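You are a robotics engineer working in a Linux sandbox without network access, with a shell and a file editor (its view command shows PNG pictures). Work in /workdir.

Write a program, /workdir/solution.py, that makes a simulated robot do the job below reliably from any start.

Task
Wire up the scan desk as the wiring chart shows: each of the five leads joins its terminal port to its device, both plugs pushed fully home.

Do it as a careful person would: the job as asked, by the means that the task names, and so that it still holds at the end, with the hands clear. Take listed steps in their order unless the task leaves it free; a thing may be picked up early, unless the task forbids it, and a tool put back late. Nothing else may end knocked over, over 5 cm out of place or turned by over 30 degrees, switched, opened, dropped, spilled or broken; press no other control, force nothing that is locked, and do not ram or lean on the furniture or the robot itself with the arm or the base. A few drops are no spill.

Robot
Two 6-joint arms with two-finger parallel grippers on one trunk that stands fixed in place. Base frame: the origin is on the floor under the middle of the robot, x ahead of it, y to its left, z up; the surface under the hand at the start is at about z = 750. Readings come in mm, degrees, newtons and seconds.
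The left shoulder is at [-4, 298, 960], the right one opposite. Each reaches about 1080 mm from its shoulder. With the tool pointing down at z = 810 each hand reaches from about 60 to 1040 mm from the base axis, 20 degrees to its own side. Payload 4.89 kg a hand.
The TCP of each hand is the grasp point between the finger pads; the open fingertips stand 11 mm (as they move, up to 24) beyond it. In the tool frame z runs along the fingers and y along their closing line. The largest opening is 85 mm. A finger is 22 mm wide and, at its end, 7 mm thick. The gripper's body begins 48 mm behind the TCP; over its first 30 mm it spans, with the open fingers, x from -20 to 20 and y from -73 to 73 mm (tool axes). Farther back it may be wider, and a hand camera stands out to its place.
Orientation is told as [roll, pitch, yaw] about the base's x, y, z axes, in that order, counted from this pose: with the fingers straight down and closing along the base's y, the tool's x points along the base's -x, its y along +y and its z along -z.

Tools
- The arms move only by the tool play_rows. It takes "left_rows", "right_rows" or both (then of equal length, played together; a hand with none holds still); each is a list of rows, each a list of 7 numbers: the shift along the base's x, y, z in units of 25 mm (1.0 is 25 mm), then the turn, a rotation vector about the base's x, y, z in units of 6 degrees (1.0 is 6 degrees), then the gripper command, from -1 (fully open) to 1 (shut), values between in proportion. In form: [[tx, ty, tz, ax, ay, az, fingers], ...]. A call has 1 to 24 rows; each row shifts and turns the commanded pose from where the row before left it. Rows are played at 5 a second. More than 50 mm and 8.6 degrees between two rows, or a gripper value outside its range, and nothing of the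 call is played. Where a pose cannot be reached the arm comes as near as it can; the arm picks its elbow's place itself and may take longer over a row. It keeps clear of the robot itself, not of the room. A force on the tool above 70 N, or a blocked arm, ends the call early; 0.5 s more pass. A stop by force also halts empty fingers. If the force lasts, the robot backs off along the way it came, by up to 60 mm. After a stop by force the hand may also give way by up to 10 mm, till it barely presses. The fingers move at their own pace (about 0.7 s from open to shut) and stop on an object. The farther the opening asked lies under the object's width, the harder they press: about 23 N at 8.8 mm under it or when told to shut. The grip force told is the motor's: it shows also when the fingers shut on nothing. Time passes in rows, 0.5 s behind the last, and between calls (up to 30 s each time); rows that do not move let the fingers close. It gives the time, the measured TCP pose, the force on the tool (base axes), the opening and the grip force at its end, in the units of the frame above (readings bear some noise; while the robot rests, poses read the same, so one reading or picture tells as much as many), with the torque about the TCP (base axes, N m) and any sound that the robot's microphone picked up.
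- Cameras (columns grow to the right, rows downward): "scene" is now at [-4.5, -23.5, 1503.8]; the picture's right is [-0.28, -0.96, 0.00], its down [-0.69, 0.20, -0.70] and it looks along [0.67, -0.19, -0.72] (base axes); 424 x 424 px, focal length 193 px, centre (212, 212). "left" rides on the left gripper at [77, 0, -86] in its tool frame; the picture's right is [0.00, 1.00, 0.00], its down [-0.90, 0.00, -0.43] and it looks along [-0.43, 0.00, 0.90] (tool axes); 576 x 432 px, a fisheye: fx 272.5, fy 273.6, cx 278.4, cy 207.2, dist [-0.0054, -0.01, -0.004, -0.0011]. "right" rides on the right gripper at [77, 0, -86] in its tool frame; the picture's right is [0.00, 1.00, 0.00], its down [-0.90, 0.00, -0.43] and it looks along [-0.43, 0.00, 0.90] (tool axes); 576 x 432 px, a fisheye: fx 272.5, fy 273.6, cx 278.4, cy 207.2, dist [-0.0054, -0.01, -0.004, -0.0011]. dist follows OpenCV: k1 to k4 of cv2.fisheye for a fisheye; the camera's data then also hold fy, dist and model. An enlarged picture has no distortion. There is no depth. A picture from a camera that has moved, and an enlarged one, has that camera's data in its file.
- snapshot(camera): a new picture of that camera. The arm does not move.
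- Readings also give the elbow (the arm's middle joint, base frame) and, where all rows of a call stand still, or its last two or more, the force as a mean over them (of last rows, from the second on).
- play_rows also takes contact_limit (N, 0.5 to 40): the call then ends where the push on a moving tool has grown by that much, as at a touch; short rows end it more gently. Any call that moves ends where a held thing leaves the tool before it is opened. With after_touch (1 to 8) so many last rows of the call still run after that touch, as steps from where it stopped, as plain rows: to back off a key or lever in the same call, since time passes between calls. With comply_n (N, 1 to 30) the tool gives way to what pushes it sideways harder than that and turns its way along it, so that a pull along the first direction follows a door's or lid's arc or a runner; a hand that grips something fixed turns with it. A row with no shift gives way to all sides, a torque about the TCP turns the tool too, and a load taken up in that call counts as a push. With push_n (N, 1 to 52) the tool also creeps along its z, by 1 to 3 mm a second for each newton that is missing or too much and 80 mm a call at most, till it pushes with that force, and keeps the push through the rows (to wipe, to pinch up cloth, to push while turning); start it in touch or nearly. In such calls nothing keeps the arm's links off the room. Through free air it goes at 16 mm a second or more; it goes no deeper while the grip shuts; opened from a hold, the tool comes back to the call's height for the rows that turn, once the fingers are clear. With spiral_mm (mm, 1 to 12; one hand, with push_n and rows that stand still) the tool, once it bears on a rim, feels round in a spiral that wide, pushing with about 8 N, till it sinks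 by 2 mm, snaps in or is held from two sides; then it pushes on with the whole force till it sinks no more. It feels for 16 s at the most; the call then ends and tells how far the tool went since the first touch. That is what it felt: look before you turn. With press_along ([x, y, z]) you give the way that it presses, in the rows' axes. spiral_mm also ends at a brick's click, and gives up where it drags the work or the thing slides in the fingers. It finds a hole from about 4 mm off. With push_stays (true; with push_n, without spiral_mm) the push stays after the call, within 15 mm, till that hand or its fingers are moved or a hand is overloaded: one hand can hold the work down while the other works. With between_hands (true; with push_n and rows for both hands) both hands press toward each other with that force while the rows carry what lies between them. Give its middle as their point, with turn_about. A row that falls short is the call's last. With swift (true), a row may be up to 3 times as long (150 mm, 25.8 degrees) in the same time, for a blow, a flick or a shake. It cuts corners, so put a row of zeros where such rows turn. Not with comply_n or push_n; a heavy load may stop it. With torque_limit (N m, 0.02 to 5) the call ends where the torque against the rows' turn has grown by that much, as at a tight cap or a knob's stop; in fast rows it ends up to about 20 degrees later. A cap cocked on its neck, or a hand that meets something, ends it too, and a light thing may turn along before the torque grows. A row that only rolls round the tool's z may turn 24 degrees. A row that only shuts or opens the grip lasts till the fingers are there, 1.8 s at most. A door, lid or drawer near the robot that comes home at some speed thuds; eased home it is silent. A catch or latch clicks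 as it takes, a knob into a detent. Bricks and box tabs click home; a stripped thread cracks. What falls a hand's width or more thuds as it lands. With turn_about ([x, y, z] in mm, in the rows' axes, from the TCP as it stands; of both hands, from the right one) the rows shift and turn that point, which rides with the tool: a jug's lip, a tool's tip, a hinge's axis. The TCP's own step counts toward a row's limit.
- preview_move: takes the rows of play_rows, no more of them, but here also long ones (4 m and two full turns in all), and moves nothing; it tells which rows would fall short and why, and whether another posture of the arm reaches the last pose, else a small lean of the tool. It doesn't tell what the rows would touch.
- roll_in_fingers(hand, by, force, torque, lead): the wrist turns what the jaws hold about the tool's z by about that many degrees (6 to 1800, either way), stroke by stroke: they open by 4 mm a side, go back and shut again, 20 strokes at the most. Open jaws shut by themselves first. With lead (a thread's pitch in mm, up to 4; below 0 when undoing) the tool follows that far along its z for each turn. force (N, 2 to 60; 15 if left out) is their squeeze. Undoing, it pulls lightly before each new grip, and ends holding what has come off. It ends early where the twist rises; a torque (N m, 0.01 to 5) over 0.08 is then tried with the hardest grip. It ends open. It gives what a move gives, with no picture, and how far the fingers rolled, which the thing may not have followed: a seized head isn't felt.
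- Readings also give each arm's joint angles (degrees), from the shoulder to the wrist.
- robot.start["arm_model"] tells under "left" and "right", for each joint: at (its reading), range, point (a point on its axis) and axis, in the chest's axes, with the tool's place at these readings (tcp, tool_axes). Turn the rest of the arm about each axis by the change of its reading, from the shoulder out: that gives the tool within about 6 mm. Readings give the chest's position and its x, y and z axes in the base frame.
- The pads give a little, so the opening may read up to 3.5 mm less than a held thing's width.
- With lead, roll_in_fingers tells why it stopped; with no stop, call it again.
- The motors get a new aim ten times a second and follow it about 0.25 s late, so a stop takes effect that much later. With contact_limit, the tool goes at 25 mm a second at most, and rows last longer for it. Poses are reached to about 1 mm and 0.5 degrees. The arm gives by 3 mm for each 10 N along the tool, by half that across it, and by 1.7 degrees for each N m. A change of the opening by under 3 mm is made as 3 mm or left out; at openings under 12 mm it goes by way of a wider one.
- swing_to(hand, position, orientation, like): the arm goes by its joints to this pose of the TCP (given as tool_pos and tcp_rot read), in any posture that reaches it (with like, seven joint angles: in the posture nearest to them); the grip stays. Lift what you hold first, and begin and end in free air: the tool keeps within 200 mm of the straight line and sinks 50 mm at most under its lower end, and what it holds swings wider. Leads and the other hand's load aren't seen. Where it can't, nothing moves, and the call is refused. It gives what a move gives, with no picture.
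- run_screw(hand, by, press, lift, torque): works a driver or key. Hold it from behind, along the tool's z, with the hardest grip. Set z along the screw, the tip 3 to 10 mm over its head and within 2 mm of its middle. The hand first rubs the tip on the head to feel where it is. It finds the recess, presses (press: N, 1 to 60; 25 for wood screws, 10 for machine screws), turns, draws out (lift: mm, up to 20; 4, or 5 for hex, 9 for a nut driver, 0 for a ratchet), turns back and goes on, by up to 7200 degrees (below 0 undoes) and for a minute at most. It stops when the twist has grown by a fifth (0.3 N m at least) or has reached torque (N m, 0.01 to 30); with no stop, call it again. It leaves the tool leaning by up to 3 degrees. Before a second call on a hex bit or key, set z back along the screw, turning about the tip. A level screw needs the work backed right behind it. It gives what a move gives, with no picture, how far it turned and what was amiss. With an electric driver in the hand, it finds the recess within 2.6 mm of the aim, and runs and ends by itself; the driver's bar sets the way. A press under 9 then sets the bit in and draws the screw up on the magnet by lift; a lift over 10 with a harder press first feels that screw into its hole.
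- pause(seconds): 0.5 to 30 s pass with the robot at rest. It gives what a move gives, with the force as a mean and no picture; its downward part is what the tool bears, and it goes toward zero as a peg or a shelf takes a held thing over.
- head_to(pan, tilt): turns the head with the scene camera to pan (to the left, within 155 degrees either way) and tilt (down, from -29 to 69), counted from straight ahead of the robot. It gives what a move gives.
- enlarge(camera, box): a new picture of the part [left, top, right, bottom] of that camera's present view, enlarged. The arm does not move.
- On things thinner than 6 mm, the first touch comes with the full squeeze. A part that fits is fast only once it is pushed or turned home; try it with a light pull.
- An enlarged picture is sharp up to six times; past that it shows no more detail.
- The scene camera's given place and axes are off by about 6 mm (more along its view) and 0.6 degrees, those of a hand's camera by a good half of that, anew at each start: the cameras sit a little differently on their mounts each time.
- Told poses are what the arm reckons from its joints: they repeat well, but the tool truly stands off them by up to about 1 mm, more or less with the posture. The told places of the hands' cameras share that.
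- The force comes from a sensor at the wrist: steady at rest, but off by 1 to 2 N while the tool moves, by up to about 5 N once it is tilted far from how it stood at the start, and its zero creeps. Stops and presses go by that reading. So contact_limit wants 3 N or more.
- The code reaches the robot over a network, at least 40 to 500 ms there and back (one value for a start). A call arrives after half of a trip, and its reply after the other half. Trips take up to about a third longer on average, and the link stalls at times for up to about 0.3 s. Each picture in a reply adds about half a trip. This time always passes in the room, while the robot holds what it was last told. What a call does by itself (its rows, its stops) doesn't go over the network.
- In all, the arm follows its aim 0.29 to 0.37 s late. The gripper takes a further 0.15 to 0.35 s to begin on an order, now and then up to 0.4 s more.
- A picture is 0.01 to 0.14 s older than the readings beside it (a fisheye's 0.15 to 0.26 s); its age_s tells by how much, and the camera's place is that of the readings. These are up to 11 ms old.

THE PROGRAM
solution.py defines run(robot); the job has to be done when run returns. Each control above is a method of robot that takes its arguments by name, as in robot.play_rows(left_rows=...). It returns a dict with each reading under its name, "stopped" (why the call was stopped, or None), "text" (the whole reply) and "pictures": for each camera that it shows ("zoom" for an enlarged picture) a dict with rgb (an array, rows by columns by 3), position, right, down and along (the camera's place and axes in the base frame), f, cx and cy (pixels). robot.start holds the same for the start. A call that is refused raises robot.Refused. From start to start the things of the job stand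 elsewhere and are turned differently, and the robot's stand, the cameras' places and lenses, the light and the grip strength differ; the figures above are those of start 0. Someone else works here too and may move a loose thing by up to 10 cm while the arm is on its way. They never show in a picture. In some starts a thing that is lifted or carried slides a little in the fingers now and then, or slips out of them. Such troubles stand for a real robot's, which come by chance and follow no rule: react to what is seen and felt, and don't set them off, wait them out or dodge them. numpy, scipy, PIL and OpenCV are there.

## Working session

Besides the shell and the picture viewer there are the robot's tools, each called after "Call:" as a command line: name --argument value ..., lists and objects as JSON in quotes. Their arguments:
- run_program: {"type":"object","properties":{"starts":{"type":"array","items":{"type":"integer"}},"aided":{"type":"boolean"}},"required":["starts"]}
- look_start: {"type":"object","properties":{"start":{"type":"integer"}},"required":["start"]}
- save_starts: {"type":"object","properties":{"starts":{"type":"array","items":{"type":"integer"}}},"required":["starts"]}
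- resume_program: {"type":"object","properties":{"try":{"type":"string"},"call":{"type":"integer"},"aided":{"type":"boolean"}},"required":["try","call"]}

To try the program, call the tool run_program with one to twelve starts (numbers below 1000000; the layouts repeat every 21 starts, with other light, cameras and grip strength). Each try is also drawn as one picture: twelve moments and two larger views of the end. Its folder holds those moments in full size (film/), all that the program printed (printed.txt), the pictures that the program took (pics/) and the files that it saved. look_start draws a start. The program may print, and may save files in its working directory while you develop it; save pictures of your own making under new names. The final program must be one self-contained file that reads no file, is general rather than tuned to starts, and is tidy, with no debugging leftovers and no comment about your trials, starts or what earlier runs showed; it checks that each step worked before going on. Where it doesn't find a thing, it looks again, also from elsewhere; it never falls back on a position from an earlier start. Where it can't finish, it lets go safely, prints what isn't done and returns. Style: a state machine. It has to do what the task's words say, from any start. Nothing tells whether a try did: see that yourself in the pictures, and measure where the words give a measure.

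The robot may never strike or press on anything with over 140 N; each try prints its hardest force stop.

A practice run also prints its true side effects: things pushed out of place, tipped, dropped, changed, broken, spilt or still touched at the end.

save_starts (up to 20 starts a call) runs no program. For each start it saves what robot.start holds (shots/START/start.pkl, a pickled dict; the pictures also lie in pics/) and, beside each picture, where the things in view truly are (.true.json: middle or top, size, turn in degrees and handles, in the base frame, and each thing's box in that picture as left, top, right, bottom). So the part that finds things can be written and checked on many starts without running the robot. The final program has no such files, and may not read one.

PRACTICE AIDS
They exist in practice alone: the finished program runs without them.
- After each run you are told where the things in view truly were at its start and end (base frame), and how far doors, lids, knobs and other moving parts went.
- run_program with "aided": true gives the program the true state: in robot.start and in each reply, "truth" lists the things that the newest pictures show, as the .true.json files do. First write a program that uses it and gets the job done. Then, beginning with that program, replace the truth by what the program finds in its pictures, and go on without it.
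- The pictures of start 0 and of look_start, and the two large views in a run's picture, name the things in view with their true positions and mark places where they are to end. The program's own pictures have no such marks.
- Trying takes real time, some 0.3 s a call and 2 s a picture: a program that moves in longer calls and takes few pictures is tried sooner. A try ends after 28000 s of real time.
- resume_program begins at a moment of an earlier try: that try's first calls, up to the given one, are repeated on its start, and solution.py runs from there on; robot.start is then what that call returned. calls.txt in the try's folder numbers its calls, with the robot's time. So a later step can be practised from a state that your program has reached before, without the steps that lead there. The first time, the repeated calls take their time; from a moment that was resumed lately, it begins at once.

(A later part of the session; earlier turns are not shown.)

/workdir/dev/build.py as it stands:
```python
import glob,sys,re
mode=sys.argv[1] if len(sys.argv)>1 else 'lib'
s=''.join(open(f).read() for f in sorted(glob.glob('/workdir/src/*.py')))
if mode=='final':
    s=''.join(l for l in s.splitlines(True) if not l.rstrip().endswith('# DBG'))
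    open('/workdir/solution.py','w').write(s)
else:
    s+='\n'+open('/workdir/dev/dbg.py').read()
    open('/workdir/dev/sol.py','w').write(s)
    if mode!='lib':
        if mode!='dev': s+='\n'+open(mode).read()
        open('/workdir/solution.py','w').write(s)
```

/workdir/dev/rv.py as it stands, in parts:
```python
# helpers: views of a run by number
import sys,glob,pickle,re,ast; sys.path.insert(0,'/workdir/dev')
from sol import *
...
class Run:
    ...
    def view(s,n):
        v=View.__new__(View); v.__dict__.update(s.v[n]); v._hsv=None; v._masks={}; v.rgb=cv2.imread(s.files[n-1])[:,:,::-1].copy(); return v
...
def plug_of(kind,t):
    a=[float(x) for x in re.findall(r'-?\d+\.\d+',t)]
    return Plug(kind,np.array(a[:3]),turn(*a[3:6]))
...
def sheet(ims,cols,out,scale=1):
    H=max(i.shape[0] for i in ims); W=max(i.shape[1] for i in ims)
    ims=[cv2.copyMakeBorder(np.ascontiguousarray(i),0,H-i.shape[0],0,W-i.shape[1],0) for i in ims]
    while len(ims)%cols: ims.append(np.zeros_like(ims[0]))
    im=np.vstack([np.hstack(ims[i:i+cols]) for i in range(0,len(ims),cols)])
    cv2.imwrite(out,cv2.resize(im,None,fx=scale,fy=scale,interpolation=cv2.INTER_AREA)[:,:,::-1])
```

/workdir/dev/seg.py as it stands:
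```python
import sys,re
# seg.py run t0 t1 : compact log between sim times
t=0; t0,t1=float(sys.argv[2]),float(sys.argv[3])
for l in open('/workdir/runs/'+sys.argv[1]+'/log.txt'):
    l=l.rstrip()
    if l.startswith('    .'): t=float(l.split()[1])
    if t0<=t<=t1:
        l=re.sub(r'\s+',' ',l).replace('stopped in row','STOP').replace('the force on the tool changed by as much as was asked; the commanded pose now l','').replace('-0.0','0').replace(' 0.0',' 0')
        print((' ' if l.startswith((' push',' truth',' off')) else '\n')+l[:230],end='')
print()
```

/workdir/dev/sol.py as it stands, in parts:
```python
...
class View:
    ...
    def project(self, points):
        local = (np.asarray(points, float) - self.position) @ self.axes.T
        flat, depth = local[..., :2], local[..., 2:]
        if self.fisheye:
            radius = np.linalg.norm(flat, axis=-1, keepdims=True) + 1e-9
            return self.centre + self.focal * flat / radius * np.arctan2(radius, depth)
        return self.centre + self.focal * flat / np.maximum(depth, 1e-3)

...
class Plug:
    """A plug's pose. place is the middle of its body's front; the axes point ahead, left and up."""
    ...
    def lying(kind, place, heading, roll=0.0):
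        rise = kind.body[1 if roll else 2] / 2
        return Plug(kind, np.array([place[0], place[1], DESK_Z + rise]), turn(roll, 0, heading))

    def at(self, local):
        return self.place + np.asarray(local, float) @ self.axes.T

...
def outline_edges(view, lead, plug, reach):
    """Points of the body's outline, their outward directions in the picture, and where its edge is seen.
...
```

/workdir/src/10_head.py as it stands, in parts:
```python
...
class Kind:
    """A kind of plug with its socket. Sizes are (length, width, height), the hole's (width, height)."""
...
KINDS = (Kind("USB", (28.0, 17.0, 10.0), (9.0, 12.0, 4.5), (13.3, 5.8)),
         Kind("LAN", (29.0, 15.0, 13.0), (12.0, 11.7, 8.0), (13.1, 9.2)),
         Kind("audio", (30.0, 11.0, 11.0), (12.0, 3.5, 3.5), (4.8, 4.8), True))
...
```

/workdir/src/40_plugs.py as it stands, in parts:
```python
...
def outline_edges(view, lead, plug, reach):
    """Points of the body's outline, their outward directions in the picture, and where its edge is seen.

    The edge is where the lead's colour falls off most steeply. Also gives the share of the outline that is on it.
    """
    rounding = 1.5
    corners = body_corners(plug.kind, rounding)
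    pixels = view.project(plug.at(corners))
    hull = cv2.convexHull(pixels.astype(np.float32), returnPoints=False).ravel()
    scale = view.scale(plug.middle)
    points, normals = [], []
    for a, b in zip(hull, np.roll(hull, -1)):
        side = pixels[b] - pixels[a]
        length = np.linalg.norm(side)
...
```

```bash
cd /workdir && cp -r src dev/src_015 && python dev/sum.py 015_start2 015_start10 015_start11 015_start9 | cut -c1-420; grep -n -i "force" runs/015_start2/log.txt | grep -v "as much as was asked" | cut -c1-260
```

```text
##### 015_start2

  65 s1 v23 (826 -87 755 r-0 p0 h-19 0.90) t(0.4,1) a(0.1,0) OK[9.2 0.4 -0.4]
 109 s2 v28 (804 -149 755 r0 p0 h-18 0.90) t(0.5,1) a(0.0,0) OK[8.8 0.1 -0.3]
 144 s4 v33 (860 -325 755 r0 p0 h-1 0.90) t(0.3,1) a(0.0,0) OK[9.7 0.6 -0.6]
 180 s5 v38 (860 -449 756 r0 p0 h-21 0.89) t(0.8,3) a(0.1,0) OK[12.6 0.1 -0.7]
 217 s7 v43 (849 -271 754 r0 p10 h38 0.82) shift@-114> v46 (843 -276 755 r0 p0 h9 0.80) shift@-2> v49 (844 -274 755 r-0 p0 h4 0.87) shift@-14> v52 (844 -274 755 r-0 p0 h4 0.87) shift@-17> v55 (846 -274 755 r-0 p0 h4 0.86) !!the plug can't be laid free
 306 s0 v57 (782 70 755 r0 p0 h-18 0.90) t(0.6,2) a(2.2,6) OK[9.3 0.5 -0.5]
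 346 s3 v62 (762 8 755 r0 p0 h-16 0.90) t(0.8,1) a(0.3,0) OK[8.8 0.3 -0.5]
 390 s9 v67 (790 -633 756 r0 p0 h9 0.93) t(0.2,0) a(0.2,1) OK[13.4 -0.1 -0.4]
 430 s6 v72 (782 -562 756 r0 p0 h20 0.93) t(0.6,1) a(0.1,0) OK[13.1 -0.5 -0.8]
 470 s8 v77 (842 -509 756 r-0 p0 h-30 0.86) t(1.0,4) a(0.2,0) OK[12.4 0.1 -0.4]
 508 s7 v82 (841 -275 755 r0 p0 h24 0.84) shift@-2H> v85 (852 -275 755 r-0 p0 h26 0.81) shift@-11H> v88 (855 -279 755 r0 p0 h23 0.83) shift@-5H> v91 (856 -271 755 r0 p0 h26 0.83) shift@-5> v94 (857 -271 755 r0 p0 h24 0.82) !!the plug can't be laid free
 597 s7 v96 (857 -271 755 r0 p0 h24 0.81) shift@-11> v99 (858 -271 755 r0 p0 h25 0.83) shift@-14> v102 (859 -272 755 r0 p0 h25 0.83) shift@-14> v105 (859 -272 755 r0 p0 h25 0.84) shift@-14> v108 (860 -272 755 r0 p0 h25 0.83) !!the plug can't be laid free
 683 s7 v110 (860 -272 755 r0 p0 h25 0.83) shift@-20H> POP
 704 s7 v113 (869 -304 755 r-0 p0 h10 0.86) shift@-114> v116 (903 -272 755 r-0 p0 h6 0.87) t(1.6,5) a(0.2,0) x[3.4 0.1 0.2] a(0.2,0) x[3.3 0.1 0.3] a(0.1,0) x[0.9 0.4 -2.2] a(0.1,1) x[0.9 2.1 -0.4] a(0.1,0) OK[11.3 -0.2 -0.7] c7:1.0/.90 c6:1.5/.94 c5:-0.6/.84 c4:0.0/.00 c4:0.0/.00 c4:0.0/.00
 825 overview
 831 s4 v134 (866 -289 755 r0 p0 h12 0.90) shift@-17H> v137 (866 -287 755 r0 p0 h15 0.89) t(0.6,1) a(0.1,0) OK[9.0 0.3 -0.5] c4:0.6/.90 c3:-1.5/.91 PUSH NOSNAP[-27.42] c3:-1.5/.90 c2:0.6/.90 c1:0.3/.90 c0:0.5/.91 c5:-0.7/.85 c6:1.5/.92 c7:0.6/.91 c8:0.7/.84 c9:1.1/.88 END 957
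##### 015_start10

  73 s1 v23 (832 -81 755 r-0 p0 h-31 0.89) t(1.1,1) a(0.2,0) OK[9.6 0.5 -0.7]
 125 s5 v28 (816 -305 756 r0 p0 h-6 0.84) t(1.4,4) a(0.9,5) OK[12.7 0.2 -0.9]
 172 s8 v33 (815 -374 756 r-0 p0 h-4 0.85) t(1.3,4) a(0.1,0) OK[12.7 0.2 -0.3]
 218 s0 v38 (868 72 755 r0 p0 h-18 0.90) t(0.6,1) a(0.1,0) OK[9.5 0.0 -1.1]
 267 s3 v43 (847 8 755 r-0 p0 h-18 0.90) shift@4> v46 (859 20 755 r-0 p0 h-20 0.89) t(0.5,1) a(0.3,4) x[0.7 0.3 0.5] a(0.3,4) x[0.8 0.7 2.5] a(0.2,3) x[3.2 0.4 -2.0] a(0.2,3) x[0.7 1.9 1.1] a(0.1,4) x[0.5 -0.8 0.7] !!the plug doesn't go into the hole
 394 s6 v55 (870 -430 756 r-0 p0 h-14 0.93) t(1.4,1) a(0.1,0) OK[13.1 -0.1 -0.6]
 440 s9 v60 (852 -493 756 r-0 p0 h-17 0.93) shift@2> v63 (853 -483 756 r0 p-0 h-22 0.92) shift@-84> v66 (860 -469 756 r-0 p-0 h-34 0.93) shift@-44> v69 (862 -448 756 r0 p0 h-20 0.93) t(1.0,0) a(0.6,2) OK[12.9 -0.0 -0.1]
 560 s7 v74 (864 -240 755 r-0 p-0 h27 0.90) shift@-14> v77 (864 -239 755 r0 p0 h27 0.89) shift@-14> v80 (863 -228 755 r-0 p0 h30 0.89) t(0.7,1) a(0.3,0) OK[9.4 0.1 -1.0]
 652 s4 v85 (870 -168 755 r0 p0 h14 0.90) t(0.9,1) a(0.4,0) OK[9.8 0.3 -0.6]
 694 s2 v90 (799 -139 755 r0 p0 h-34 0.90) t(1.0,1) a(0.4,0) OK[9.2 0.8 -0.9]
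 737 s3 v95 (862 20 755 r-0 p0 h-16 0.90) t(0.5,1) a(0.3,1) OK[9.5 0.4 -1.1] c3:0.3/.91 c2:0.6/.90 c4:0.5/.90 c5:0.4/.85 c6:1.8/.93 c7:0.6/.91 c8:-0.9/.84 c9:1.2/.85 c1:-0.3/.90 c0:0.4/.90 END 819
##### 015_start11

  66 s1 v23 (837 -102 755 r-0 p0 h-37 0.90) t(0.4,2) a(0.3,0) OK[8.8 0.8 0.5]
 113 s4 v28 (872 -167 755 r0 p0 h-10 0.90) t(0.7,2) a(0.0,0) OK[8.6 0.3 0.6]
 150 s2 v33 (797 -154 755 r-0 p0 h-36 0.89) t(0.2,2) a(0.0,0) OK[9.0 0.4 0.5]
 188 s8 v38 (814 -481 756 r0 p0 h-5 0.85) t(0.7,4) a(0.2,0) OK[12.1 0.4 0.6]
 228 s5 v43 (821 -413 756 r88 p1 h5 0.89) shift@-15> !!the plug is no longer where it was
 237 s7 v46 (860 -232 755 r-0 p0 h-7 0.89) t(0.6,2) a(0.1,0) OK[8.7 -0.2 0.7]
 276 s0 v51 (832 67 755 r-0 p0 h11 0.90) t(0.2,2) a(0.3,0) OK[8.9 -0.6 0.7]
 318 s3 v56 (847 2 755 r-0 p0 h13 0.89) t(0.9,5) a(0.1,0) OK[9.1 0.2 0.6]
 363 s9 v61 (864 -645 756 r-0 p0 h34 0.93) t(0.4,1) a(0.3,1) OK[12.5 0.1 -0.2]
 403 s6 v66 (827 -590 756 r-0 p0 h35 0.92) shift@-48> v69 (828 -624 756 r-0 p0 h18 0.93) t(0.6,1) a(0.1,0) OK[12.6 -0.0 -0.8]
 467 s5 v74 (824 -407 756 r0 p0 h51 0.86) shift@-47> POP THUD v77 (796 -373 756 r88 p1 h37 0.90) shift@-9> !!the plug is no longer where it was
 499 s5 v80 (796 -373 756 r89 p1 h37 0.87) shift@-24> v83 (798 -358 755 r89 p2 h40 0.89) shift@-24> !!the plug is no longer where it was
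 531 s5 v86 (798 -358 756 r89 p2 h40 0.89) shift@0> !!the plug is no longer where it was
 541 s5 v89 (798 -358 756 r0 p0 h40 0.86) t(0.6,4) a(0.0,1) OK[12.0 0.3 0.5] c5:0.8/.84 c4:0.6/.90 c3:1.0/.90 c2:0.8/.90 c1:0.5/.90 c0:0.7/.90 c6:0.0/.00 c6:0.0/.00 c6:0.0/.00
 612 overview
 617 s6 v106 (739 -257 756 r-0 p-0 h100 0.91) shift@-10> v109 (830 -376 756 r-0 p0 h35 0.90) shift@-72> v112 (806 -408 756 r-0 p0 h33 0.93) t(0.6,1) a(0.1,0) OK[14.8 -0.0 -0.6] c6:1.2/.93 c5:0.1/.85 c4:0.4/.91 c3:1.1/.90 c2:1.2/.90 c1:1.0/.90 c0:1.0/.90 c7:0.4/.90 c8:0.6/.84 c9:1.2/.80 END 755
##### 015_start9

  73 s2 v24 (841 -154 755 r-0 p0 h32 0.89) t(0.4,3) a(0.3,2) OK[8.9 0.1 0.5]
 123 s1 v29 (806 -98 755 r-0 p0 h32 0.90) t(0.3,3) a(0.1,0) OK[8.6 0.2 0.3]
 163 s4 v34 (840 -241 755 r-0 p0 h6 0.91) shift@-14> v37 (839 -260 755 r-0 p0 h0 0.90) t(0.7,3) a(0.5,0) OK[8.6 0.2 0.4]
 226 s0 v42 (865 60 755 r0 p0 h-19 0.90) t(0.4,1) a(0.6,0) OK[9.0 -0.3 1.1]
 272 s3 v47 (844 -3 755 r-0 p0 h-19 0.90) t(0.0,3) a(0.1,0) OK[9.4 0.5 0.8]
 320 s9 v52 (868 -529 756 r-0 p0 h-3 0.92) t(0.3,2) a(0.2,0) OK[13.2 -0.2 -0.2]
 364 s8 v57 (831 -424 756 r0 p0 h7 0.84) t(0.9,6) a(0.0,0) OK[12.4 -0.4 0.8]
 407 s5 v62 (858 -359 756 r0 p0 h-2 0.85) t(0.8,5) a(0.0,1) OK[11.5 0.3 0.5]
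 449 s6 v67 (882 -458 756 r-0 p0 h33 0.90) t(0.4,2) a(0.0,0) OK[13.1 -0.3 -0.2]
 493 s7 v72 (849 -305 755 r0 p0 h23 0.87) shift@-86> v75 (852 -299 755 r-0 p0 h10 0.93) shift@-74> POP
 544 s7 v78 (817 -373 755 r-0 p-0 h-6 0.89) shift@-32H> v81 (778 -384 755 r-0 p0 h-1 0.89) t(0.0,3) a(0.3,0) OK[9.0 -0.1 0.6] c7:0.6/.90 c6:1.5/.93 c5:0.0/.00 c5:0.0/.00 c5:-1.3/.10
 618 overview
 624 s5 v94 (875 -344 756 r0 p0 h6 0.83) t(0.7,5) a(0.1,0) OK[11.9 0.2 0.6] c5:0.5/.84 c4:0.5/.90 c3:0.8/.91 c2:0.5/.90 c1:0.6/.90 c0:0.7/.91 c6:1.5/.93 c7:0.5/.91 c8:0.4/.84 c9:1.1/.88 END 712
828:    . 698.10 r 2 p [842.5 -279.7 787.8] e [0.1 1.3 8.6] F [-0.9 0.6 0.3] w 3.20 stopped in row 2 (right hand): the force on the tool passed its limit at 238 N (the readings are from after th heard: pop stops so far: 1, the hardest at 238 N
```

```bash
cd /workdir && python dev/sum.py 015_start0 015_start1 015_start3 015_start4 015_start5 015_start6 015_start7 015_start8 | sed -E 's/ t\([0-9.,]+\) a\(0\.[0-9],[0-3]\) OK/ OK/; s/ r-?0 p-?0//g' | cut -c1-420
```

```text
##### 015_start0

  66 s2 v23 (870 -85 755 h-12 0.90) OK[9.4 -0.1 -0.0]
 112 s4 v28 (872 -217 755 h-26 0.90) OK[9.4 0.5 0.6]
 149 s0 v33 (799 15 755 h-1 0.90) shift@-102> v36 (798 63 755 h15 0.89) OK[9.8 -0.0 -0.2]
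 217 s1 v41 (884 -20 755 h-10 0.90) OK[9.3 0.2 -0.2]
 254 s3 v46 (803 -63 755 h-32 0.90) shift@-14> v49 (800 -86 755 h-41 0.90) OK[9.0 0.3 0.3]
 320 s9 v54 (840 -576 756 h-13 0.93) OK[13.1 0.4 -0.4]
 360 s6 v59 (857 -507 756 h-17 0.93) OK[12.9 0.8 -0.4]
 404 s8 v64 (855 -404 756 h38 0.88) OK[13.5 0.2 -0.3]
 446 s7 v69 (843 -276 755 h-26 0.90) OK[9.0 0.5 -0.0]
 486 s5 v74 (796 -357 756 h31 0.85) shift@-27H> v77 (799 -456 756 h20 0.84) OK[12.2 0.4 0.1] c5:0.5/.84 c4:0.7/.91 c3:0.4/.91 c2:0.5/.90 c1:0.5/.91 c0:0.9/.90 c6:1.8/.93 c7:-1.5/.90 PUSH NOSNAP[-27.19] c7:1.2/.90 c8:0.3/.84 c9:2.0/.85 END 612
##### 015_start1

  66 s2 v24 (830 -142 755 h15 0.90) OK[9.2 0.1 -0.6]
 112 s1 v29 (813 -78 755 h18 0.89) OK[9.1 0.4 -0.9]
 146 s8 v34 (863 -512 756 h-16 0.85) OK[13.2 -0.0 -1.0]
 186 s5 v39 (880 -448 756 h-15 0.87) OK[12.7 0.3 -0.8]
 224 s7 v44 (856 -287 755 h11 0.89) OK[9.5 0.3 -0.9]
 261 s4 v49 (820 -219 755 h35 0.89) shift@-42> v52 (824 -249 755 h26 0.89) OK[9.2 -0.1 -1.1]
 322 s0 v57 (820 94 755 h-16 0.90) OK[10.6 0.2 -0.7]
 363 s3 v62 (800 30 755 h-14 0.88) OK[9.8 -0.1 -0.8]
 408 s9 v67 (824 -679 756 h-14 0.93) OK[13.6 -0.1 -0.6]
 448 s6 v72 (841 -615 756 h-14 0.93) OK[13.1 -0.2 -0.6] c6:1.7/.94 c5:0.4/.84 c4:0.9/.90 c3:1.2/.91 c2:0.8/.90 c1:0.7/.90 c0:1.3/.90 c7:0.7/.90 c8:0.5/.85 c9:1.8/.88 END 523
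##### 015_start3

  64 s2 v23 (788 -134 755 h20 0.90) OK[9.2 -0.0 -0.0]
 112 s5 v28 (848 -307 756 h-4 0.85) OK[12.2 0.2 0.0]
 151 s8 v33 (843 -373 756 h-5 0.82) OK[12.4 0.4 0.3]
 192 s7 v38 (853 -228 755 h5 0.90) OK[8.8 -0.2 0.1]
 232 s4 v43 (846 -159 755 h29 0.84) shift@-8H> v46 (866 -189 755 h26 0.89) OK[9.4 -0.0 0.4]
 291 s0 v51 (858 69 755 h-9 0.90) OK[9.5 0.5 -0.1]
 335 s3 v56 (848 4 755 h-9 0.90) OK[9.1 0.4 0.3]
 382 s1 v61 (833 -58 755 h8 0.90) OK[8.9 -0.3 0.0]
 418 s9 v66 (781 -612 756 h-16 0.93) OK[13.1 -0.4 0.4]
 462 s6 v71 (808 -541 756 h-3 0.93) OK[13.2 -0.1 -0.4] c6:1.0/.93 c5:0.5/.85 c4:0.2/.91 c3:0.7/.90 c2:-1.6/.90 PUSH NOSNAP[-27.17] c2:-1.1/.91 c1:0.6/.90 c0:1.1/.91 c7:0.5/.91 c8:0.7/.85 c9:1.6/.85 END 565
##### 015_start4

  70 s1 v24 (879 -48 755 h2 0.89) OK[8.8 0.3 0.2]
 118 s2 v29 (881 -114 755 h3 0.89) OK[8.8 0.5 0.0]
 157 s5 v34 (771 -359 756 h8 0.85) shift@-15> v37 (781 -370 756 h21 0.85) OK[12.1 0.4 -0.2]
 221 s0 v42 (798 84 755 h-31 0.90) OK[10.2 0.7 0.1]
 267 s9 v47 (825 -590 756 h-24 0.93) OK[12.9 -0.5 -0.2]
 314 s6 v52 (863 -516 756 h20 0.91) OK[13.1 0.0 -0.5]
 358 s8 v57 (778 -465 756 h-31 0.85) t(0.4,0) a(0.4,4) OK[12.5 0.4 -0.0]
 401 s7 v62 (831 -289 755 h23 0.89) OK[8.8 0.1 0.5]
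 441 s4 v67 (806 -226 755 h33 0.89) OK[8.8 0.5 -0.1]
 481 s3 v72 (764 27 755 h-27 0.90) OK[9.4 0.4 0.0] c3:0.5/.91 c4:0.3/.91 c5:0.5/.84 c6:1.8/.93 c7:0.8/.91 c8:0.9/.84 c9:2.0/.88 c2:0.4/.91 c1:0.8/.91 c0:1.1/.90 END 556
##### 015_start5

  74 s2 v23 (838 -128 755 h-22 0.90) OK[9.3 0.2 -0.4]
 127 s8 v28 (870 -433 756 h-7 0.85) OK[12.5 0.2 -0.4]
 173 s0 v33 (756 -30 755 h-11 0.88) shift@-54> v36 (755 -0 755 h-1 0.90) OK[10.1 -0.0 -0.6]
 248 s9 v41 (755 -535 756 h2 0.93) shift@-80> v44 (748 -524 756 h-34 0.93) OK[12.9 0.1 -0.2]
 326 s1 v49 (863 -67 755 h-23 0.90) OK[8.9 0.3 -0.7]
 370 s4 v54 (834 -237 755 h-5 0.89) shift@-14> v57 (834 -257 755 h-2 0.90) OK[9.0 0.3 -0.7]
 435 s3 v62 (777 -162 755 h-62 0.89) OK[9.1 0.7 0.1]
 480 s5 v67 (849 -392 756 h60 0.86) OK[13.4 -0.1 -0.6]
 527 s6 v72 (798 -493 756 h28 0.88) shift@-56> v75 (746 -488 756 h27 0.93) OK[13.0 -0.0 0.0]
 602 s7 v80 (813 -302 755 h2 0.90) OK[9.2 -0.1 -0.5] c7:0.4/.90 c6:1.7/.93 c5:0.7/.84 c4:0.8/.90 c3:1.1/.90 c2:0.7/.90 c1:0.4/.91 c0:-0.1/.91 c8:0.4/.84 c9:1.8/.85 END 685
##### 015_start6

  63 s2 v24 (833 -188 755 h-14 0.89) OK[8.9 0.2 0.1]
 103 s1 v29 (851 -123 755 h-8 0.90) OK[9.3 0.2 -0.1]
 137 s4 v34 (840 -310 755 h-35 0.90) OK[9.3 0.5 -0.3]
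 172 s5 v39 (855 -430 756 h-26 0.85) OK[12.7 -0.4 -0.2]
 208 s0 v44 (830 86 755 h19 0.89) OK[9.3 0.1 0.1]
 247 s3 v49 (828 14 755 h23 0.90) OK[9.7 -0.7 0.1]
 290 s9 v54 (847 -641 756 h-12 0.93) OK[13.5 0.2 -1.0]
 328 s7 v59 (802 -365 755 h-35 0.90) OK[9.4 0.4 0.1]
 362 s6 v64 (861 -576 756 h-11 0.93) OK[13.4 -0.3 -0.5]
 399 s8 v69 (827 -490 756 h-26 0.89) OK[12.7 -0.2 -0.1] c8:0.9/.84 c7:0.5/.91 c6:1.1/.92 c5:0.5/.85 c4:0.6/.90 c3:0.6/.91 c2:0.4/.90 c1:0.5/.90 c0:0.7/.90 c9:1.7/.85 END 468
##### 015_start7

  64 s2 v24 (805 -183 755 h27 0.89) OK[9.0 0.2 -0.4]
 106 s1 v29 (776 -125 755 h23 0.90) OK[8.6 0.3 -0.3]
 142 s4 v34 (854 -298 755 h-9 0.90) OK[9.2 -0.2 -0.1]
 178 s8 v39 (834 -495 756 h1 0.83) OK[12.5 -0.1 -0.2]
 216 s5 v44 (838 -419 756 h7 0.88) OK[12.2 0.0 -0.0]
 253 s7 v49 (841 -363 755 h-10 0.90) shift@-2> v52 (851 -385 755 h-8 0.90) OK[9.1 0.5 -0.0]
 307 s0 v57 (817 47 755 h33 0.90) OK[9.5 0.1 -0.2]
 347 s3 v62 (852 -8 755 h37 0.90) OK[9.2 0.0 -0.4]
 391 s9 v67 (819 -688 756 h-28 0.93) OK[13.3 0.0 -0.4]
 431 s6 v72 (851 -631 756 h-31 0.93) OK[13.2 0.1 -0.0] c6:1.7/.92 c5:0.2/.84 c4:0.8/.90 c3:0.5/.90 c2:0.4/.90 c1:0.5/.90 c0:0.3/.90 c7:1.1/.90 c8:0.5/.85 c9:2.0/.85 END 502
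##### 015_start8

  76 s2 v24 (864 -198 755 h2 0.89) OK[8.9 0.6 -0.2]
 126 s1 v29 (861 -132 755 h2 0.90) OK[9.1 0.3 -0.2]
 166 s4 v34 (841 -284 755 h2 0.89) OK[9.5 -0.2 -0.7]
 207 s8 v39 (873 -496 756 h5 0.85) OK[12.6 -0.4 -0.5]
 251 s0 v44 (738 68 755 h18 0.83) OK[10.4 0.4 -0.1]
 301 s3 v49 (758 3 755 h15 0.90) OK[9.2 0.1 -0.5]
 351 s9 v54 (815 -638 756 h35 0.93) OK[13.4 -0.0 -0.2]
 395 s7 v59 (843 -350 755 h2 0.89) OK[9.5 -0.1 -0.3]
 439 s5 v64 (867 -430 756 h5 0.85) shift@-43> v67 (859 -431 756 h-0 0.85) OK[11.9 0.0 -0.4]
 512 s6 v72 (777 -584 756 h34 0.93) OK[13.5 0.2 -0.5] c6:1.6/.94 c5:-0.0/.85 c4:0.8/.90 c3:1.0/.90 c2:0.7/.91 c1:0.6/.90 c0:0.8/.91 c7:0.7/.90 c8:0.5/.84 c9:2.2/.85 END 596
```

```bash
cd /workdir && python dev/seg.py 015_start2 683 706 | cut -c1-330
```

```text
 . 683.90 r 3 p [867.1 -325.0 915.3] e [-0.2 0.3 -0.3] F [-0.1 0 0.4] w 50.00
== choose 7
== inspect 7
 . 686.00 r 7 p [802.5 -232.1 976.6] e [-0.2 0.7 0.2] F [-0.6 -0.1 0.2] w 50.00
 wide 110 ['(860.9 -271.8 755.0 | 0 0 28.0)']
 . 688.60 r 7 p [870.3 -307.7 873.6] e [0.5 -1.2 -0.5] F [-0.1 0.4 0.4] w 50.00
 fit 111 (860.3 -272.5 755.0 | 0 0 24.9) 0.83  truth red plug err [0.1 0.4 -1.0] hd 26.00 tilt 86 [749.0, 763.0]
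 cover [] [7, 7] [True, True]
== shift_plug 7
 holds [3, 3, 0, 12, 0, 26, 37, 45, 48, 0, 2, 0, 10, 0, 25, 37, 49, 52, 44, 44, 34, 27, 23, 23, 28, 41, 42, 64, 69, 94, 84, 71, 60, 49, 33, 10, 0] take -20.00 [842.1 -281.0 778.6] 8.50
 spot 33.99 (860.3 -272.5 755.0 | 0 0 25.0)
 . 691.40 r 6 p [842.0 -280.4 823.6] e [-0.1 0.6 0] F [0.0 0.4 0.2] w 50.00
 hover 112 (860.3 -272.4 755.0 | 0 0 26.1) 0.72
 . 693.50 r 2 p [842.4 -281.0 809.2] e [0.1 0.1 0.6] F [-0.2 0.4 -0.1] w 23.90
 . 695.20 r 5 p [842.2 -281.1 784.8] e [-0.2 -0.1 -0.4] F [0.3 0.4 0.5] w 23.90
 . 696.80 r 4 p [842.6 -281.1 779.0] e [0.2 -0.1 -0.2] F [0.4 0.2 1.0] w 23.90
 . 698.10 r 2 p [842.5 -279.7 787.8] e [0.1 1.3 8.6] F [-0.9 0.6 0.3] w 3.20 STOP 2 (right hand): the force on the tool passed its limit at 238 N (the readings are from after th heard: pop stops so far: 1, the hardest at 238 N
 . 699.50 r 3 p [842.8 -280.9 804.4] e [0.6 0.1 -1.4] F [-0.2 0.4 -0.7] w 3.20 stops so far: 1, the hardest at 238 N
 . 701.20 r 5 p [842.1 -280.7 788.4] e [-0.1 0.3 0.1] F [0.1 0.3 0] w 3.20 stops so far: 1, the hardest at 238 N
 . 702.80 r 2 p [842.2 -280.8 788.4] e [0.0 0.2 0.1] F [0.2 0.2 0] w 27.20 stops so far: 1, the hardest at 238 N
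 . 704.10 r 3 p [841.6 -280.9 828.2] e [-0.6 0.1 -0.1] F [-0.5 0.4 -0.2] w 27.20 stops so far: 1, the hardest at 238 N
== inspect 7
```

```bash
cd /workdir && cat > /tmp/a.py <<'E'
import sys; sys.path.insert(0,'/workdir/dev')
from rv import *
r=Run(sys.argv[1]); ns=[int(a) for a in sys.argv[2:]]
ims=[]
for n in ns:
    im=r.view(n).rgb.copy(); cv2.putText(im,str(n),(5,25),0,0.9,(255,255,0),2); ims.append(im)
sheet(ims,min(len(ims),3),'/tmp/o.png',min(1,1400/(min(len(ims),3)*ims[0].shape[1])))
E
cp /tmp/a.py dev/show.py; python dev/show.py 015_start2 43 44 53 110 111 112
```

```text
(no output)
```

View /tmp/o.png

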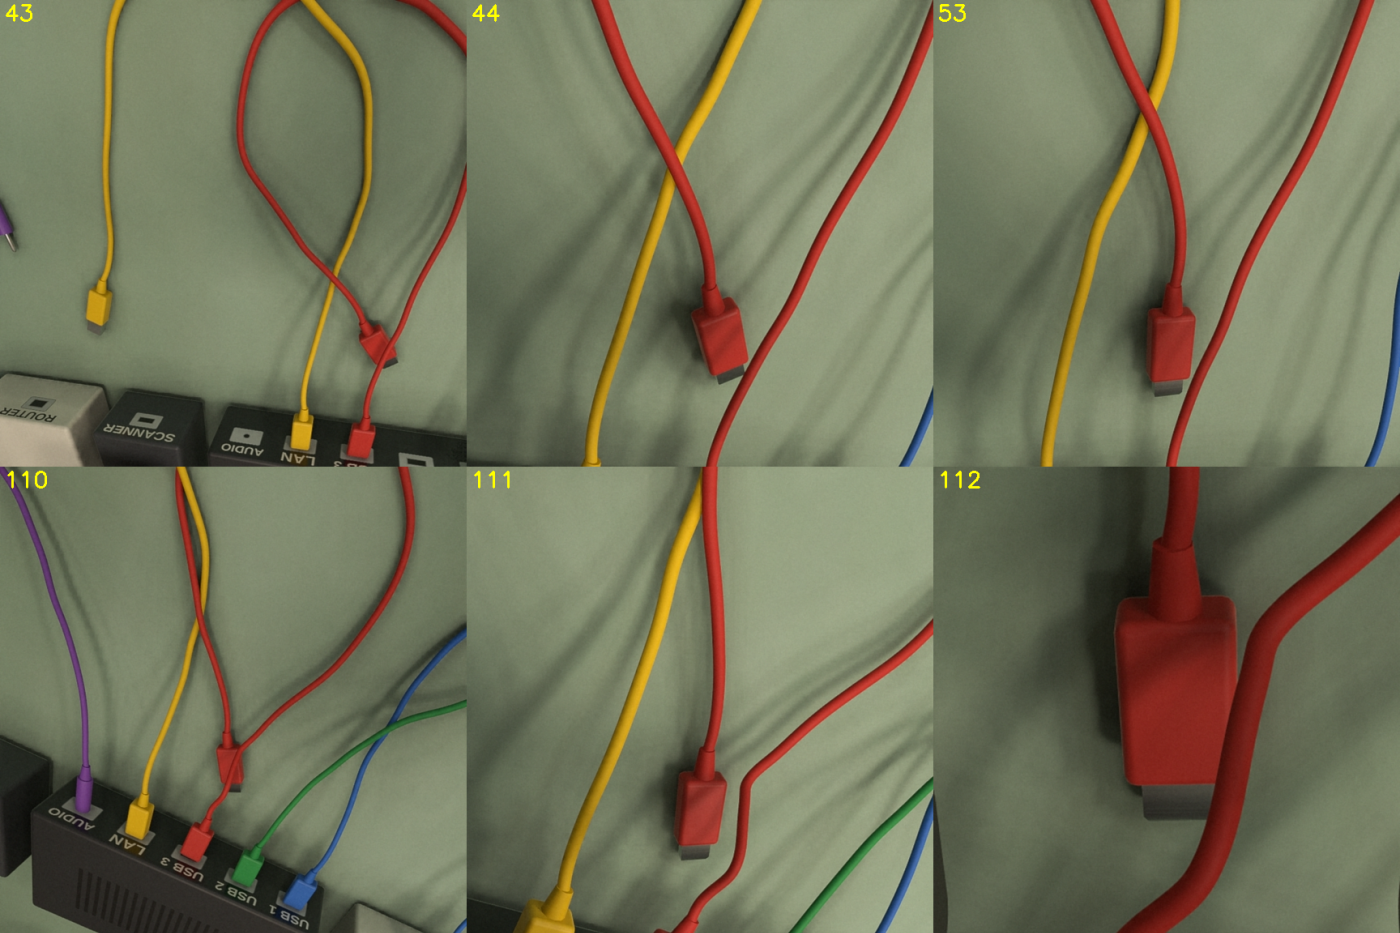

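```bash
cd /workdir && python dev/seg.py 015_start9 520 545 | cut -c1-250; python dev/seg.py 015_start11 470 492 | cut -c1-250; python dev/show.py 015_start9 75 76 77 && cp /tmp/o.png /tmp/p.png && python dev/show.py 015_start11 74 75 76 && python -c "
import cv2,numpy as np
cv2.imwrite('/tmp/o.png',np.vstack([cv2.imread('/tmp/p.png'),cv2.imread('/tmp/o.png')]))"
```

```text
 . 521.30 r 7 p [780.7 -245.1 976.6] e [-0.5 0.2 0.2] F [0.6 -0.2 -1.0] w 50.40
 wide 75 ['(851.7 -298.0 755.0 | 0 0 12.0)']
 . 524.00 r 6 p [851.4 -333.7 874.2] e [0.7 0 0.1] F [0.1 1.2 0.7] w 50.40
 fit 76 (852.3 -298.8 755.0 | 0 0 10.0) 0.93  truth red plug err [-2.0 -1.3 0] hd 11.00 tilt 90 [750.0, 760.0]
 cover [-34.0 -33.0 -32.0 -31.0 -30.0 -29.0 -28.0] [118, 102] [True, True]
== shift_plug 7
 holds [124, 119, 130, 127, 124, 132, 117, 124, 111, 111, 106, 96, 116, 118, 115, 131, 114, 139, 107, 130, 95, 118, 87, 102, 93, 70, 67, 55, 44, 35, 27, 16, 10] take -74.00 [780.0 -313.9 774.3] 00
 spot 30.62 (812.3 -358.8 755.0 | 0 0 0)
 . 527.20 r 7 p [779.8 -313.9 818.9] e [-0.2 0 -0.4] F [0.0 -0.8 0.8] w 50.40
 hover 77 (851.9 -298.8 755.0 | 0 0 11.0) 0.88
 . 529.60 r 2 p [779.9 -313.8 804.3] e [0.2 0.3 0] F [-0.1 -0.5 0.7] w 14.40
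 . 531.50 r 5 p [780.1 -313.9 780.8] e [0.2 -0.1 0.5] F [0.7 -0.5 0.3] w 14.40
 . 533.90 r 6 p [779.9 -314.0 773.6] e [0.0 -0.2 2.3] F [0.0 -0.6 1.1] w 14.40 STOP 6 (right hand): 
 . 535.00 r 1 p [779.9 -314.0 773.6] e [0.0 -0.2 -0.6] F [0.1 -0.5 0.8] w 14.40
 . 536.70 r 2 p [780.1 -314.1 773.6] e [0.2 -0.1 0] F [1.3 -1.0 0.5] w 3.20
 . 539.00 r 7 p [758.2 -359.1 792.0] e [-0.1 -0.3 0.4] F [-0.1 -0.4 0.2] w 3.20 heard: pop
 . 541.30 r 7 p [738.8 -358.8 773.9] e [0.5 0 -0.2] F [0.5 -0.7 0.1] w 3.20
 . 543.10 r 2 p [738.8 -358.8 774.0] e [0.5 0 -0.1] F [0.4 -1.4 -0.1] w 17.20
 . 544.60 r 3 p [738.8 -359.1 813.5] e [0.5 -0.3 -0.6] F [0.2 -0.5 -0.1] w 17.20
== inspect 7

 . 472.30 r 10 p [844.1 -441.4 875.7] e [-0.8 -0.6 -0.4] F [-0.2 0.8 -0.4] w 49.60
 fit 75 (823.5 -406.6 756.5 | 0 0 50.6) 0.86  truth yellow plug err [-1.0 -1.1 0.5] hd 50.00 tilt 90 [750.0, 763.0]
 cover [5.0 6.0 7.0 8.0 9.0 10.0 11.0] [119, 88] [True, True]
== shift_plug 5
 holds [145, 172, 128, 178, 108, 172, 88, 166, 67, 157, 48, 134, 39, 123, 123, 114, 122, 99, 113, 90, 104, 70, 91, 60, 79, 41, 11, 21, 40, 67, 93, 109, 107, 98, 72, 63, 62, 59, 66, 83, 104, 120, 126, 128, 127] take -47.00 [793.7 -
 spot 30.72 (783.5 -376.6 756.5 | 0 0 25.0)
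 . 475.10 r 6 p [794.0 -443.4 819.5] e [0.3 0.7 0.2] F [0.7 -0.3 0.1] w 49.60
 hover 76 (823.5 -406.9 756.5 | 0 0 50.2) 0.85
 . 476.60 r 2 p [794.1 -444.8 804.5] e [0.5 -0.5 0.2] F [-0.1 0 0.1] w 13.60
 . 478.40 r 5 p [793.9 -444.4 779.6] e [-0.2 0.4 -0.9] F [0.4 0.1 0.4] w 13.60
 . 480.40 r 6 p [793.8 -444.5 774.0] e [-0.3 0.3 2.5] F [0.3 0.1 1.7] w 13.60 STOP 6 (right hand): 
 . 481.40 r 1 p [793.9 -444.5 774.0] e [-0.2 0.3 -0.6] F [0.4 0.2 0.9] w 13.60
 . 482.90 r 2 p [793.8 -444.8 774.4] e [-0.1 -0.3 0.4] F [0.2 -0.2 0.2] w 3.20
 . 485.20 r 7 p [758.9 -388.6 792.6] e [-0.2 -0.6 0.6] F [0.4 -0.9 0.7] w 3.20
 . 487.10 r 7 p [749.1 -392.7 781.9] e [8.2 3.8 7.4] F [1.5 -0.3 0.2] w 3.20 STOP 6 (right hand): 
 . 488.50 r 2 p [749.6 -392.6 783.2] e [0.8 0.5 0.8] F [3.5 -0.9 0.9] w 16.80
 . 489.90 r 3 p [749.2 -392.9 822.1] e [0.4 0.2 -0.3] F [0.6 -0.5 -1.1] w 16.80
== inspect 5
```

View /tmp/o.png

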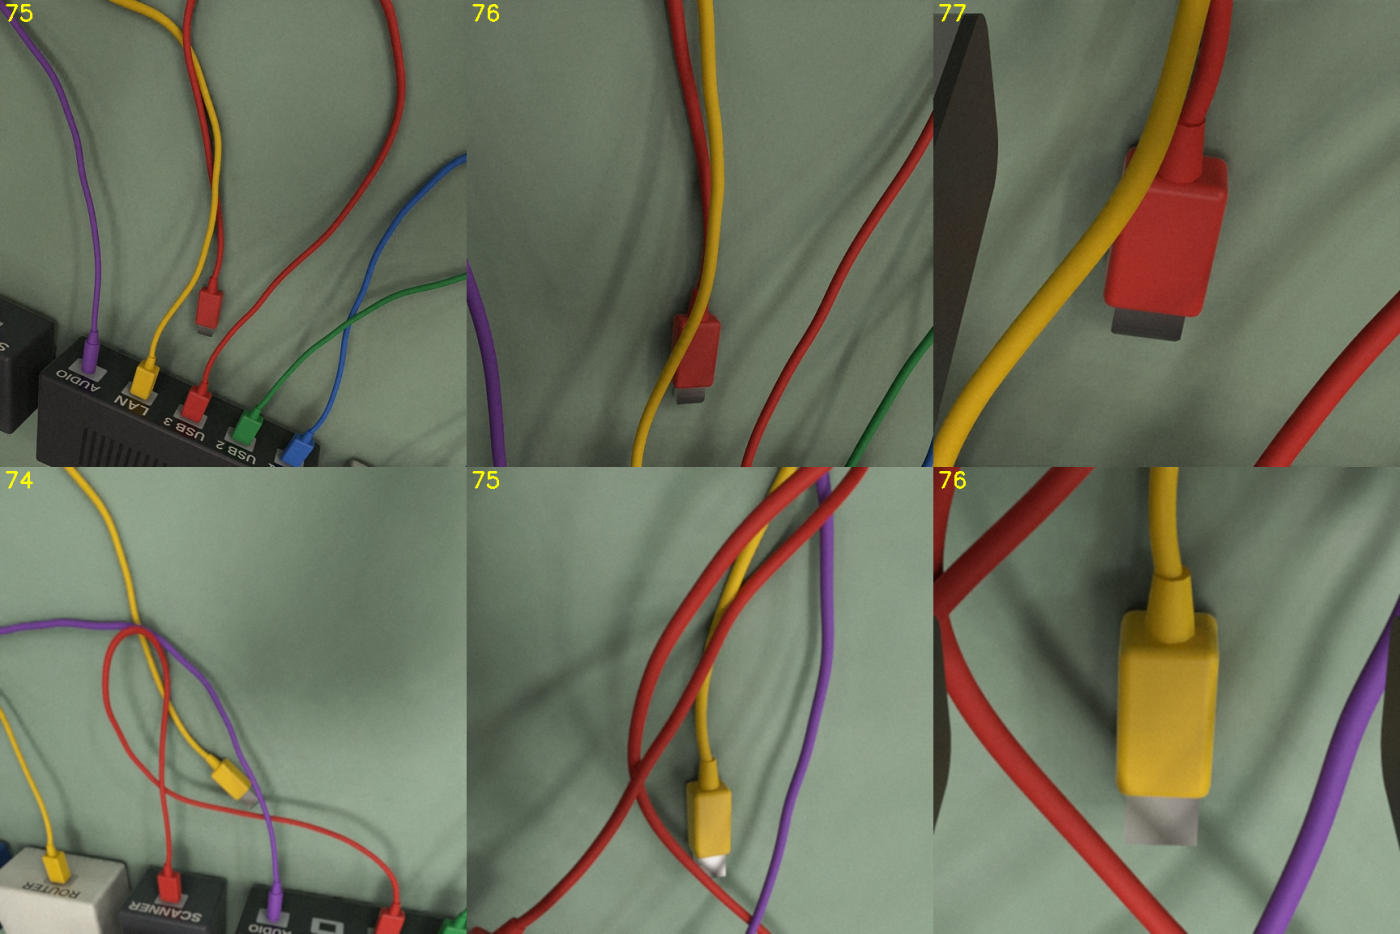

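```bash
cd /workdir && ls runs/015_start3 runs/015_start3/film && python -c "
import cv2
print(cv2.imread('runs/015_start3/film.png').shape)
import glob
for f in sorted(glob.glob('runs/015_start3/film/*'))[-4:]: print(f,cv2.imread(f).shape)"
```

```text
runs/015_start3:
calls.txt
film
film.png
log.txt
pics
printed.txt
solution.py
views.pkl

runs/015_start3/film:
00_0s.png
01_18s.png
02_49s.png
03_86s.png
04_111s.png
05_139s.png
06_182s.png
07_228s.png
08_283s.png
09_353s.png
10_462s.png
11_566s.png
(1000, 1280, 3)
runs/015_start3/film/08_283s.png (400, 640, 3)
runs/015_start3/film/09_353s.png (400, 640, 3)
runs/015_start3/film/10_462s.png (400, 640, 3)
runs/015_start3/film/11_566s.png (400, 640, 3)
```

View /workdir/runs/015_start3/film.png

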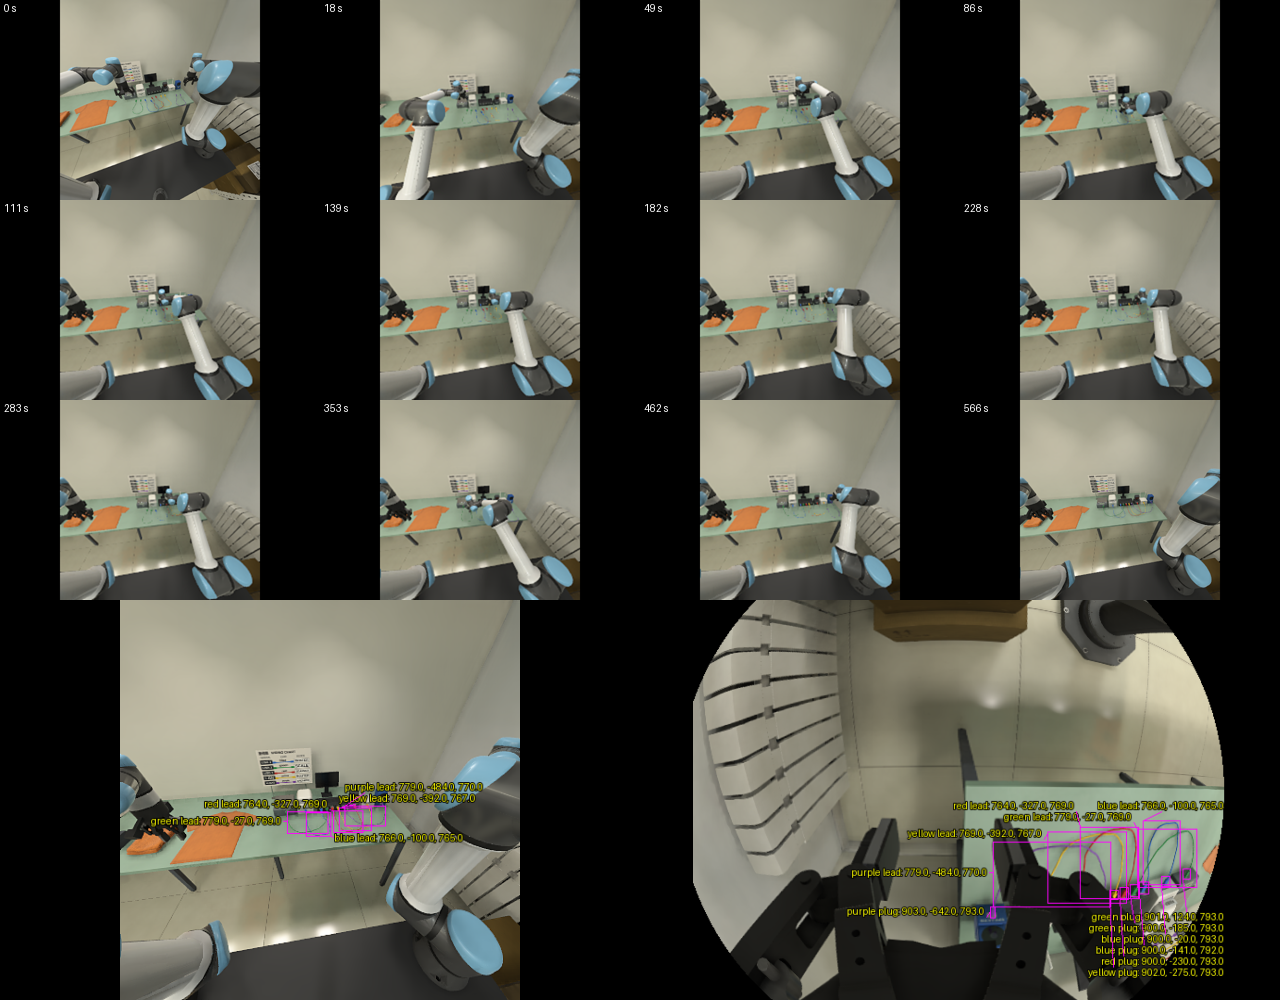

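```bash
cd /workdir && python dev/build.py lib && cat > /tmp/b.py <<'E'
import sys; sys.path.insert(0,'/workdir/dev')
from rv import *
ROW={0:1,1:0,2:0,3:1,4:2,5:3,6:4,7:2,8:3,9:4}
cases={0:[],1:[],2:[]}
for s in (0,1,3,4,6,7,8):
    r=Run('015_start%d'%s); cur=None
    for l in r.log:
        a=l.split()
        if l.startswith('== inspect'): sock=int(a[2]); vs=[]
        if l.startswith('   wide'): vs=[int(a[1])]
        if l.startswith('   fit'): vs.append(int(a[1])); txt=l[l.index('('):]
        if l.startswith('   hover'):
            lead=r.lead(ROW[sock]); cases[KINDS.index(lead.kind)].append(([r.view(n) for n in vs+[int(a[1])]],lead,plug_of(lead.kind,txt)))
for k in range(3):
    res=[]
    for views,lead,plug in cases[k][:10]:
        kind=lead.kind; x=np.zeros(6)
        def make(x):
            b=np.array(kind.body)+x[3:]
            if kind.round: b[2]=b[1]
            kk=Kind(kind.name,tuple(b),kind.tip,kind.hole,kind.round)
            return Plug.lying(kk,plug.place+[x[0],x[1],0],plug.heading+x[2])
        for reach in (2.0,1.5,1.0):
            p0=make(x); ed=[outline_edges(v,lead,p0,reach) for v in views]
            def resid(y):
                p=make(y); out=[]
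                for v,(pts,nrm,seen,_) in zip(views,ed):
                    b0=np.array(p0.kind.body)-3; b1=np.array(p.kind.body)-3
                    q=(pts+[1.5,0,0])*b1/b0-[1.5,0,0]
                    out.append(np.sum((v.project(p.at(q))-seen)*nrm,axis=1))
                return np.concatenate(out+[y*0.02])
            x=least_squares(resid,x,loss='soft_l1',f_scale=0.2).x
        p=make(x); res.append([*p.kind.body,*[outline_edges(v,lead,p,1.0)[3] for v in views]])
    print(KINDS[k].name,np.median(res,0),np.std(res,0))
E
python /tmp/b.py
```

```text
USB [27.22 16.63 10.62  0.89  0.9   0.89] [0.37 0.08 0.74 0.   0.   0.01]
LAN [27.47 14.73 13.37  0.89  0.9   0.9 ] [0.25 0.07 0.43 0.02 0.02 0.  ]
audio [29.58 10.95 10.95  0.93  0.93  0.92] [0.13 0.04 0.04 0.01 0.   0.02]
```

```bash
cd /workdir && sed -i 's/    rounding = 1.5$/    rounding = 0.2 if plug.kind.round else 1.5/' src/40_plugs.py && sed -i 's/Kind("LAN", (29.0, 15.0, 13.0)/Kind("LAN", (28.0, 15.0, 13.0)/' src/10_head.py && python dev/build.py lib && sed -e 's/for k in range(3)/for k in (2,)/; s/body)-3/body)-0.4/g; s/\[1.5,0,0\]/[0.2,0,0]/g' /tmp/b.py > /tmp/c.py && python /tmp/c.py; python dev/show.py 015_start6 54 55 56 | head -1; python - <<'E'
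import sys; sys.path.insert(0,'/workdir/dev')
from rv import *
r=Run('015_start6')
ns=[int(l.split()[1]) for l in r.log if l.startswith('   seated') and l.split()[2] in '69']
sheet([r.view(n).rgb for n in [56]+ns],3,'/tmp/o.png',0.9)
E
```

```text
audio [28.38 10.92 10.92  0.88  0.89  0.88] [0.18 0.06 0.06 0.   0.01 0.01]
```

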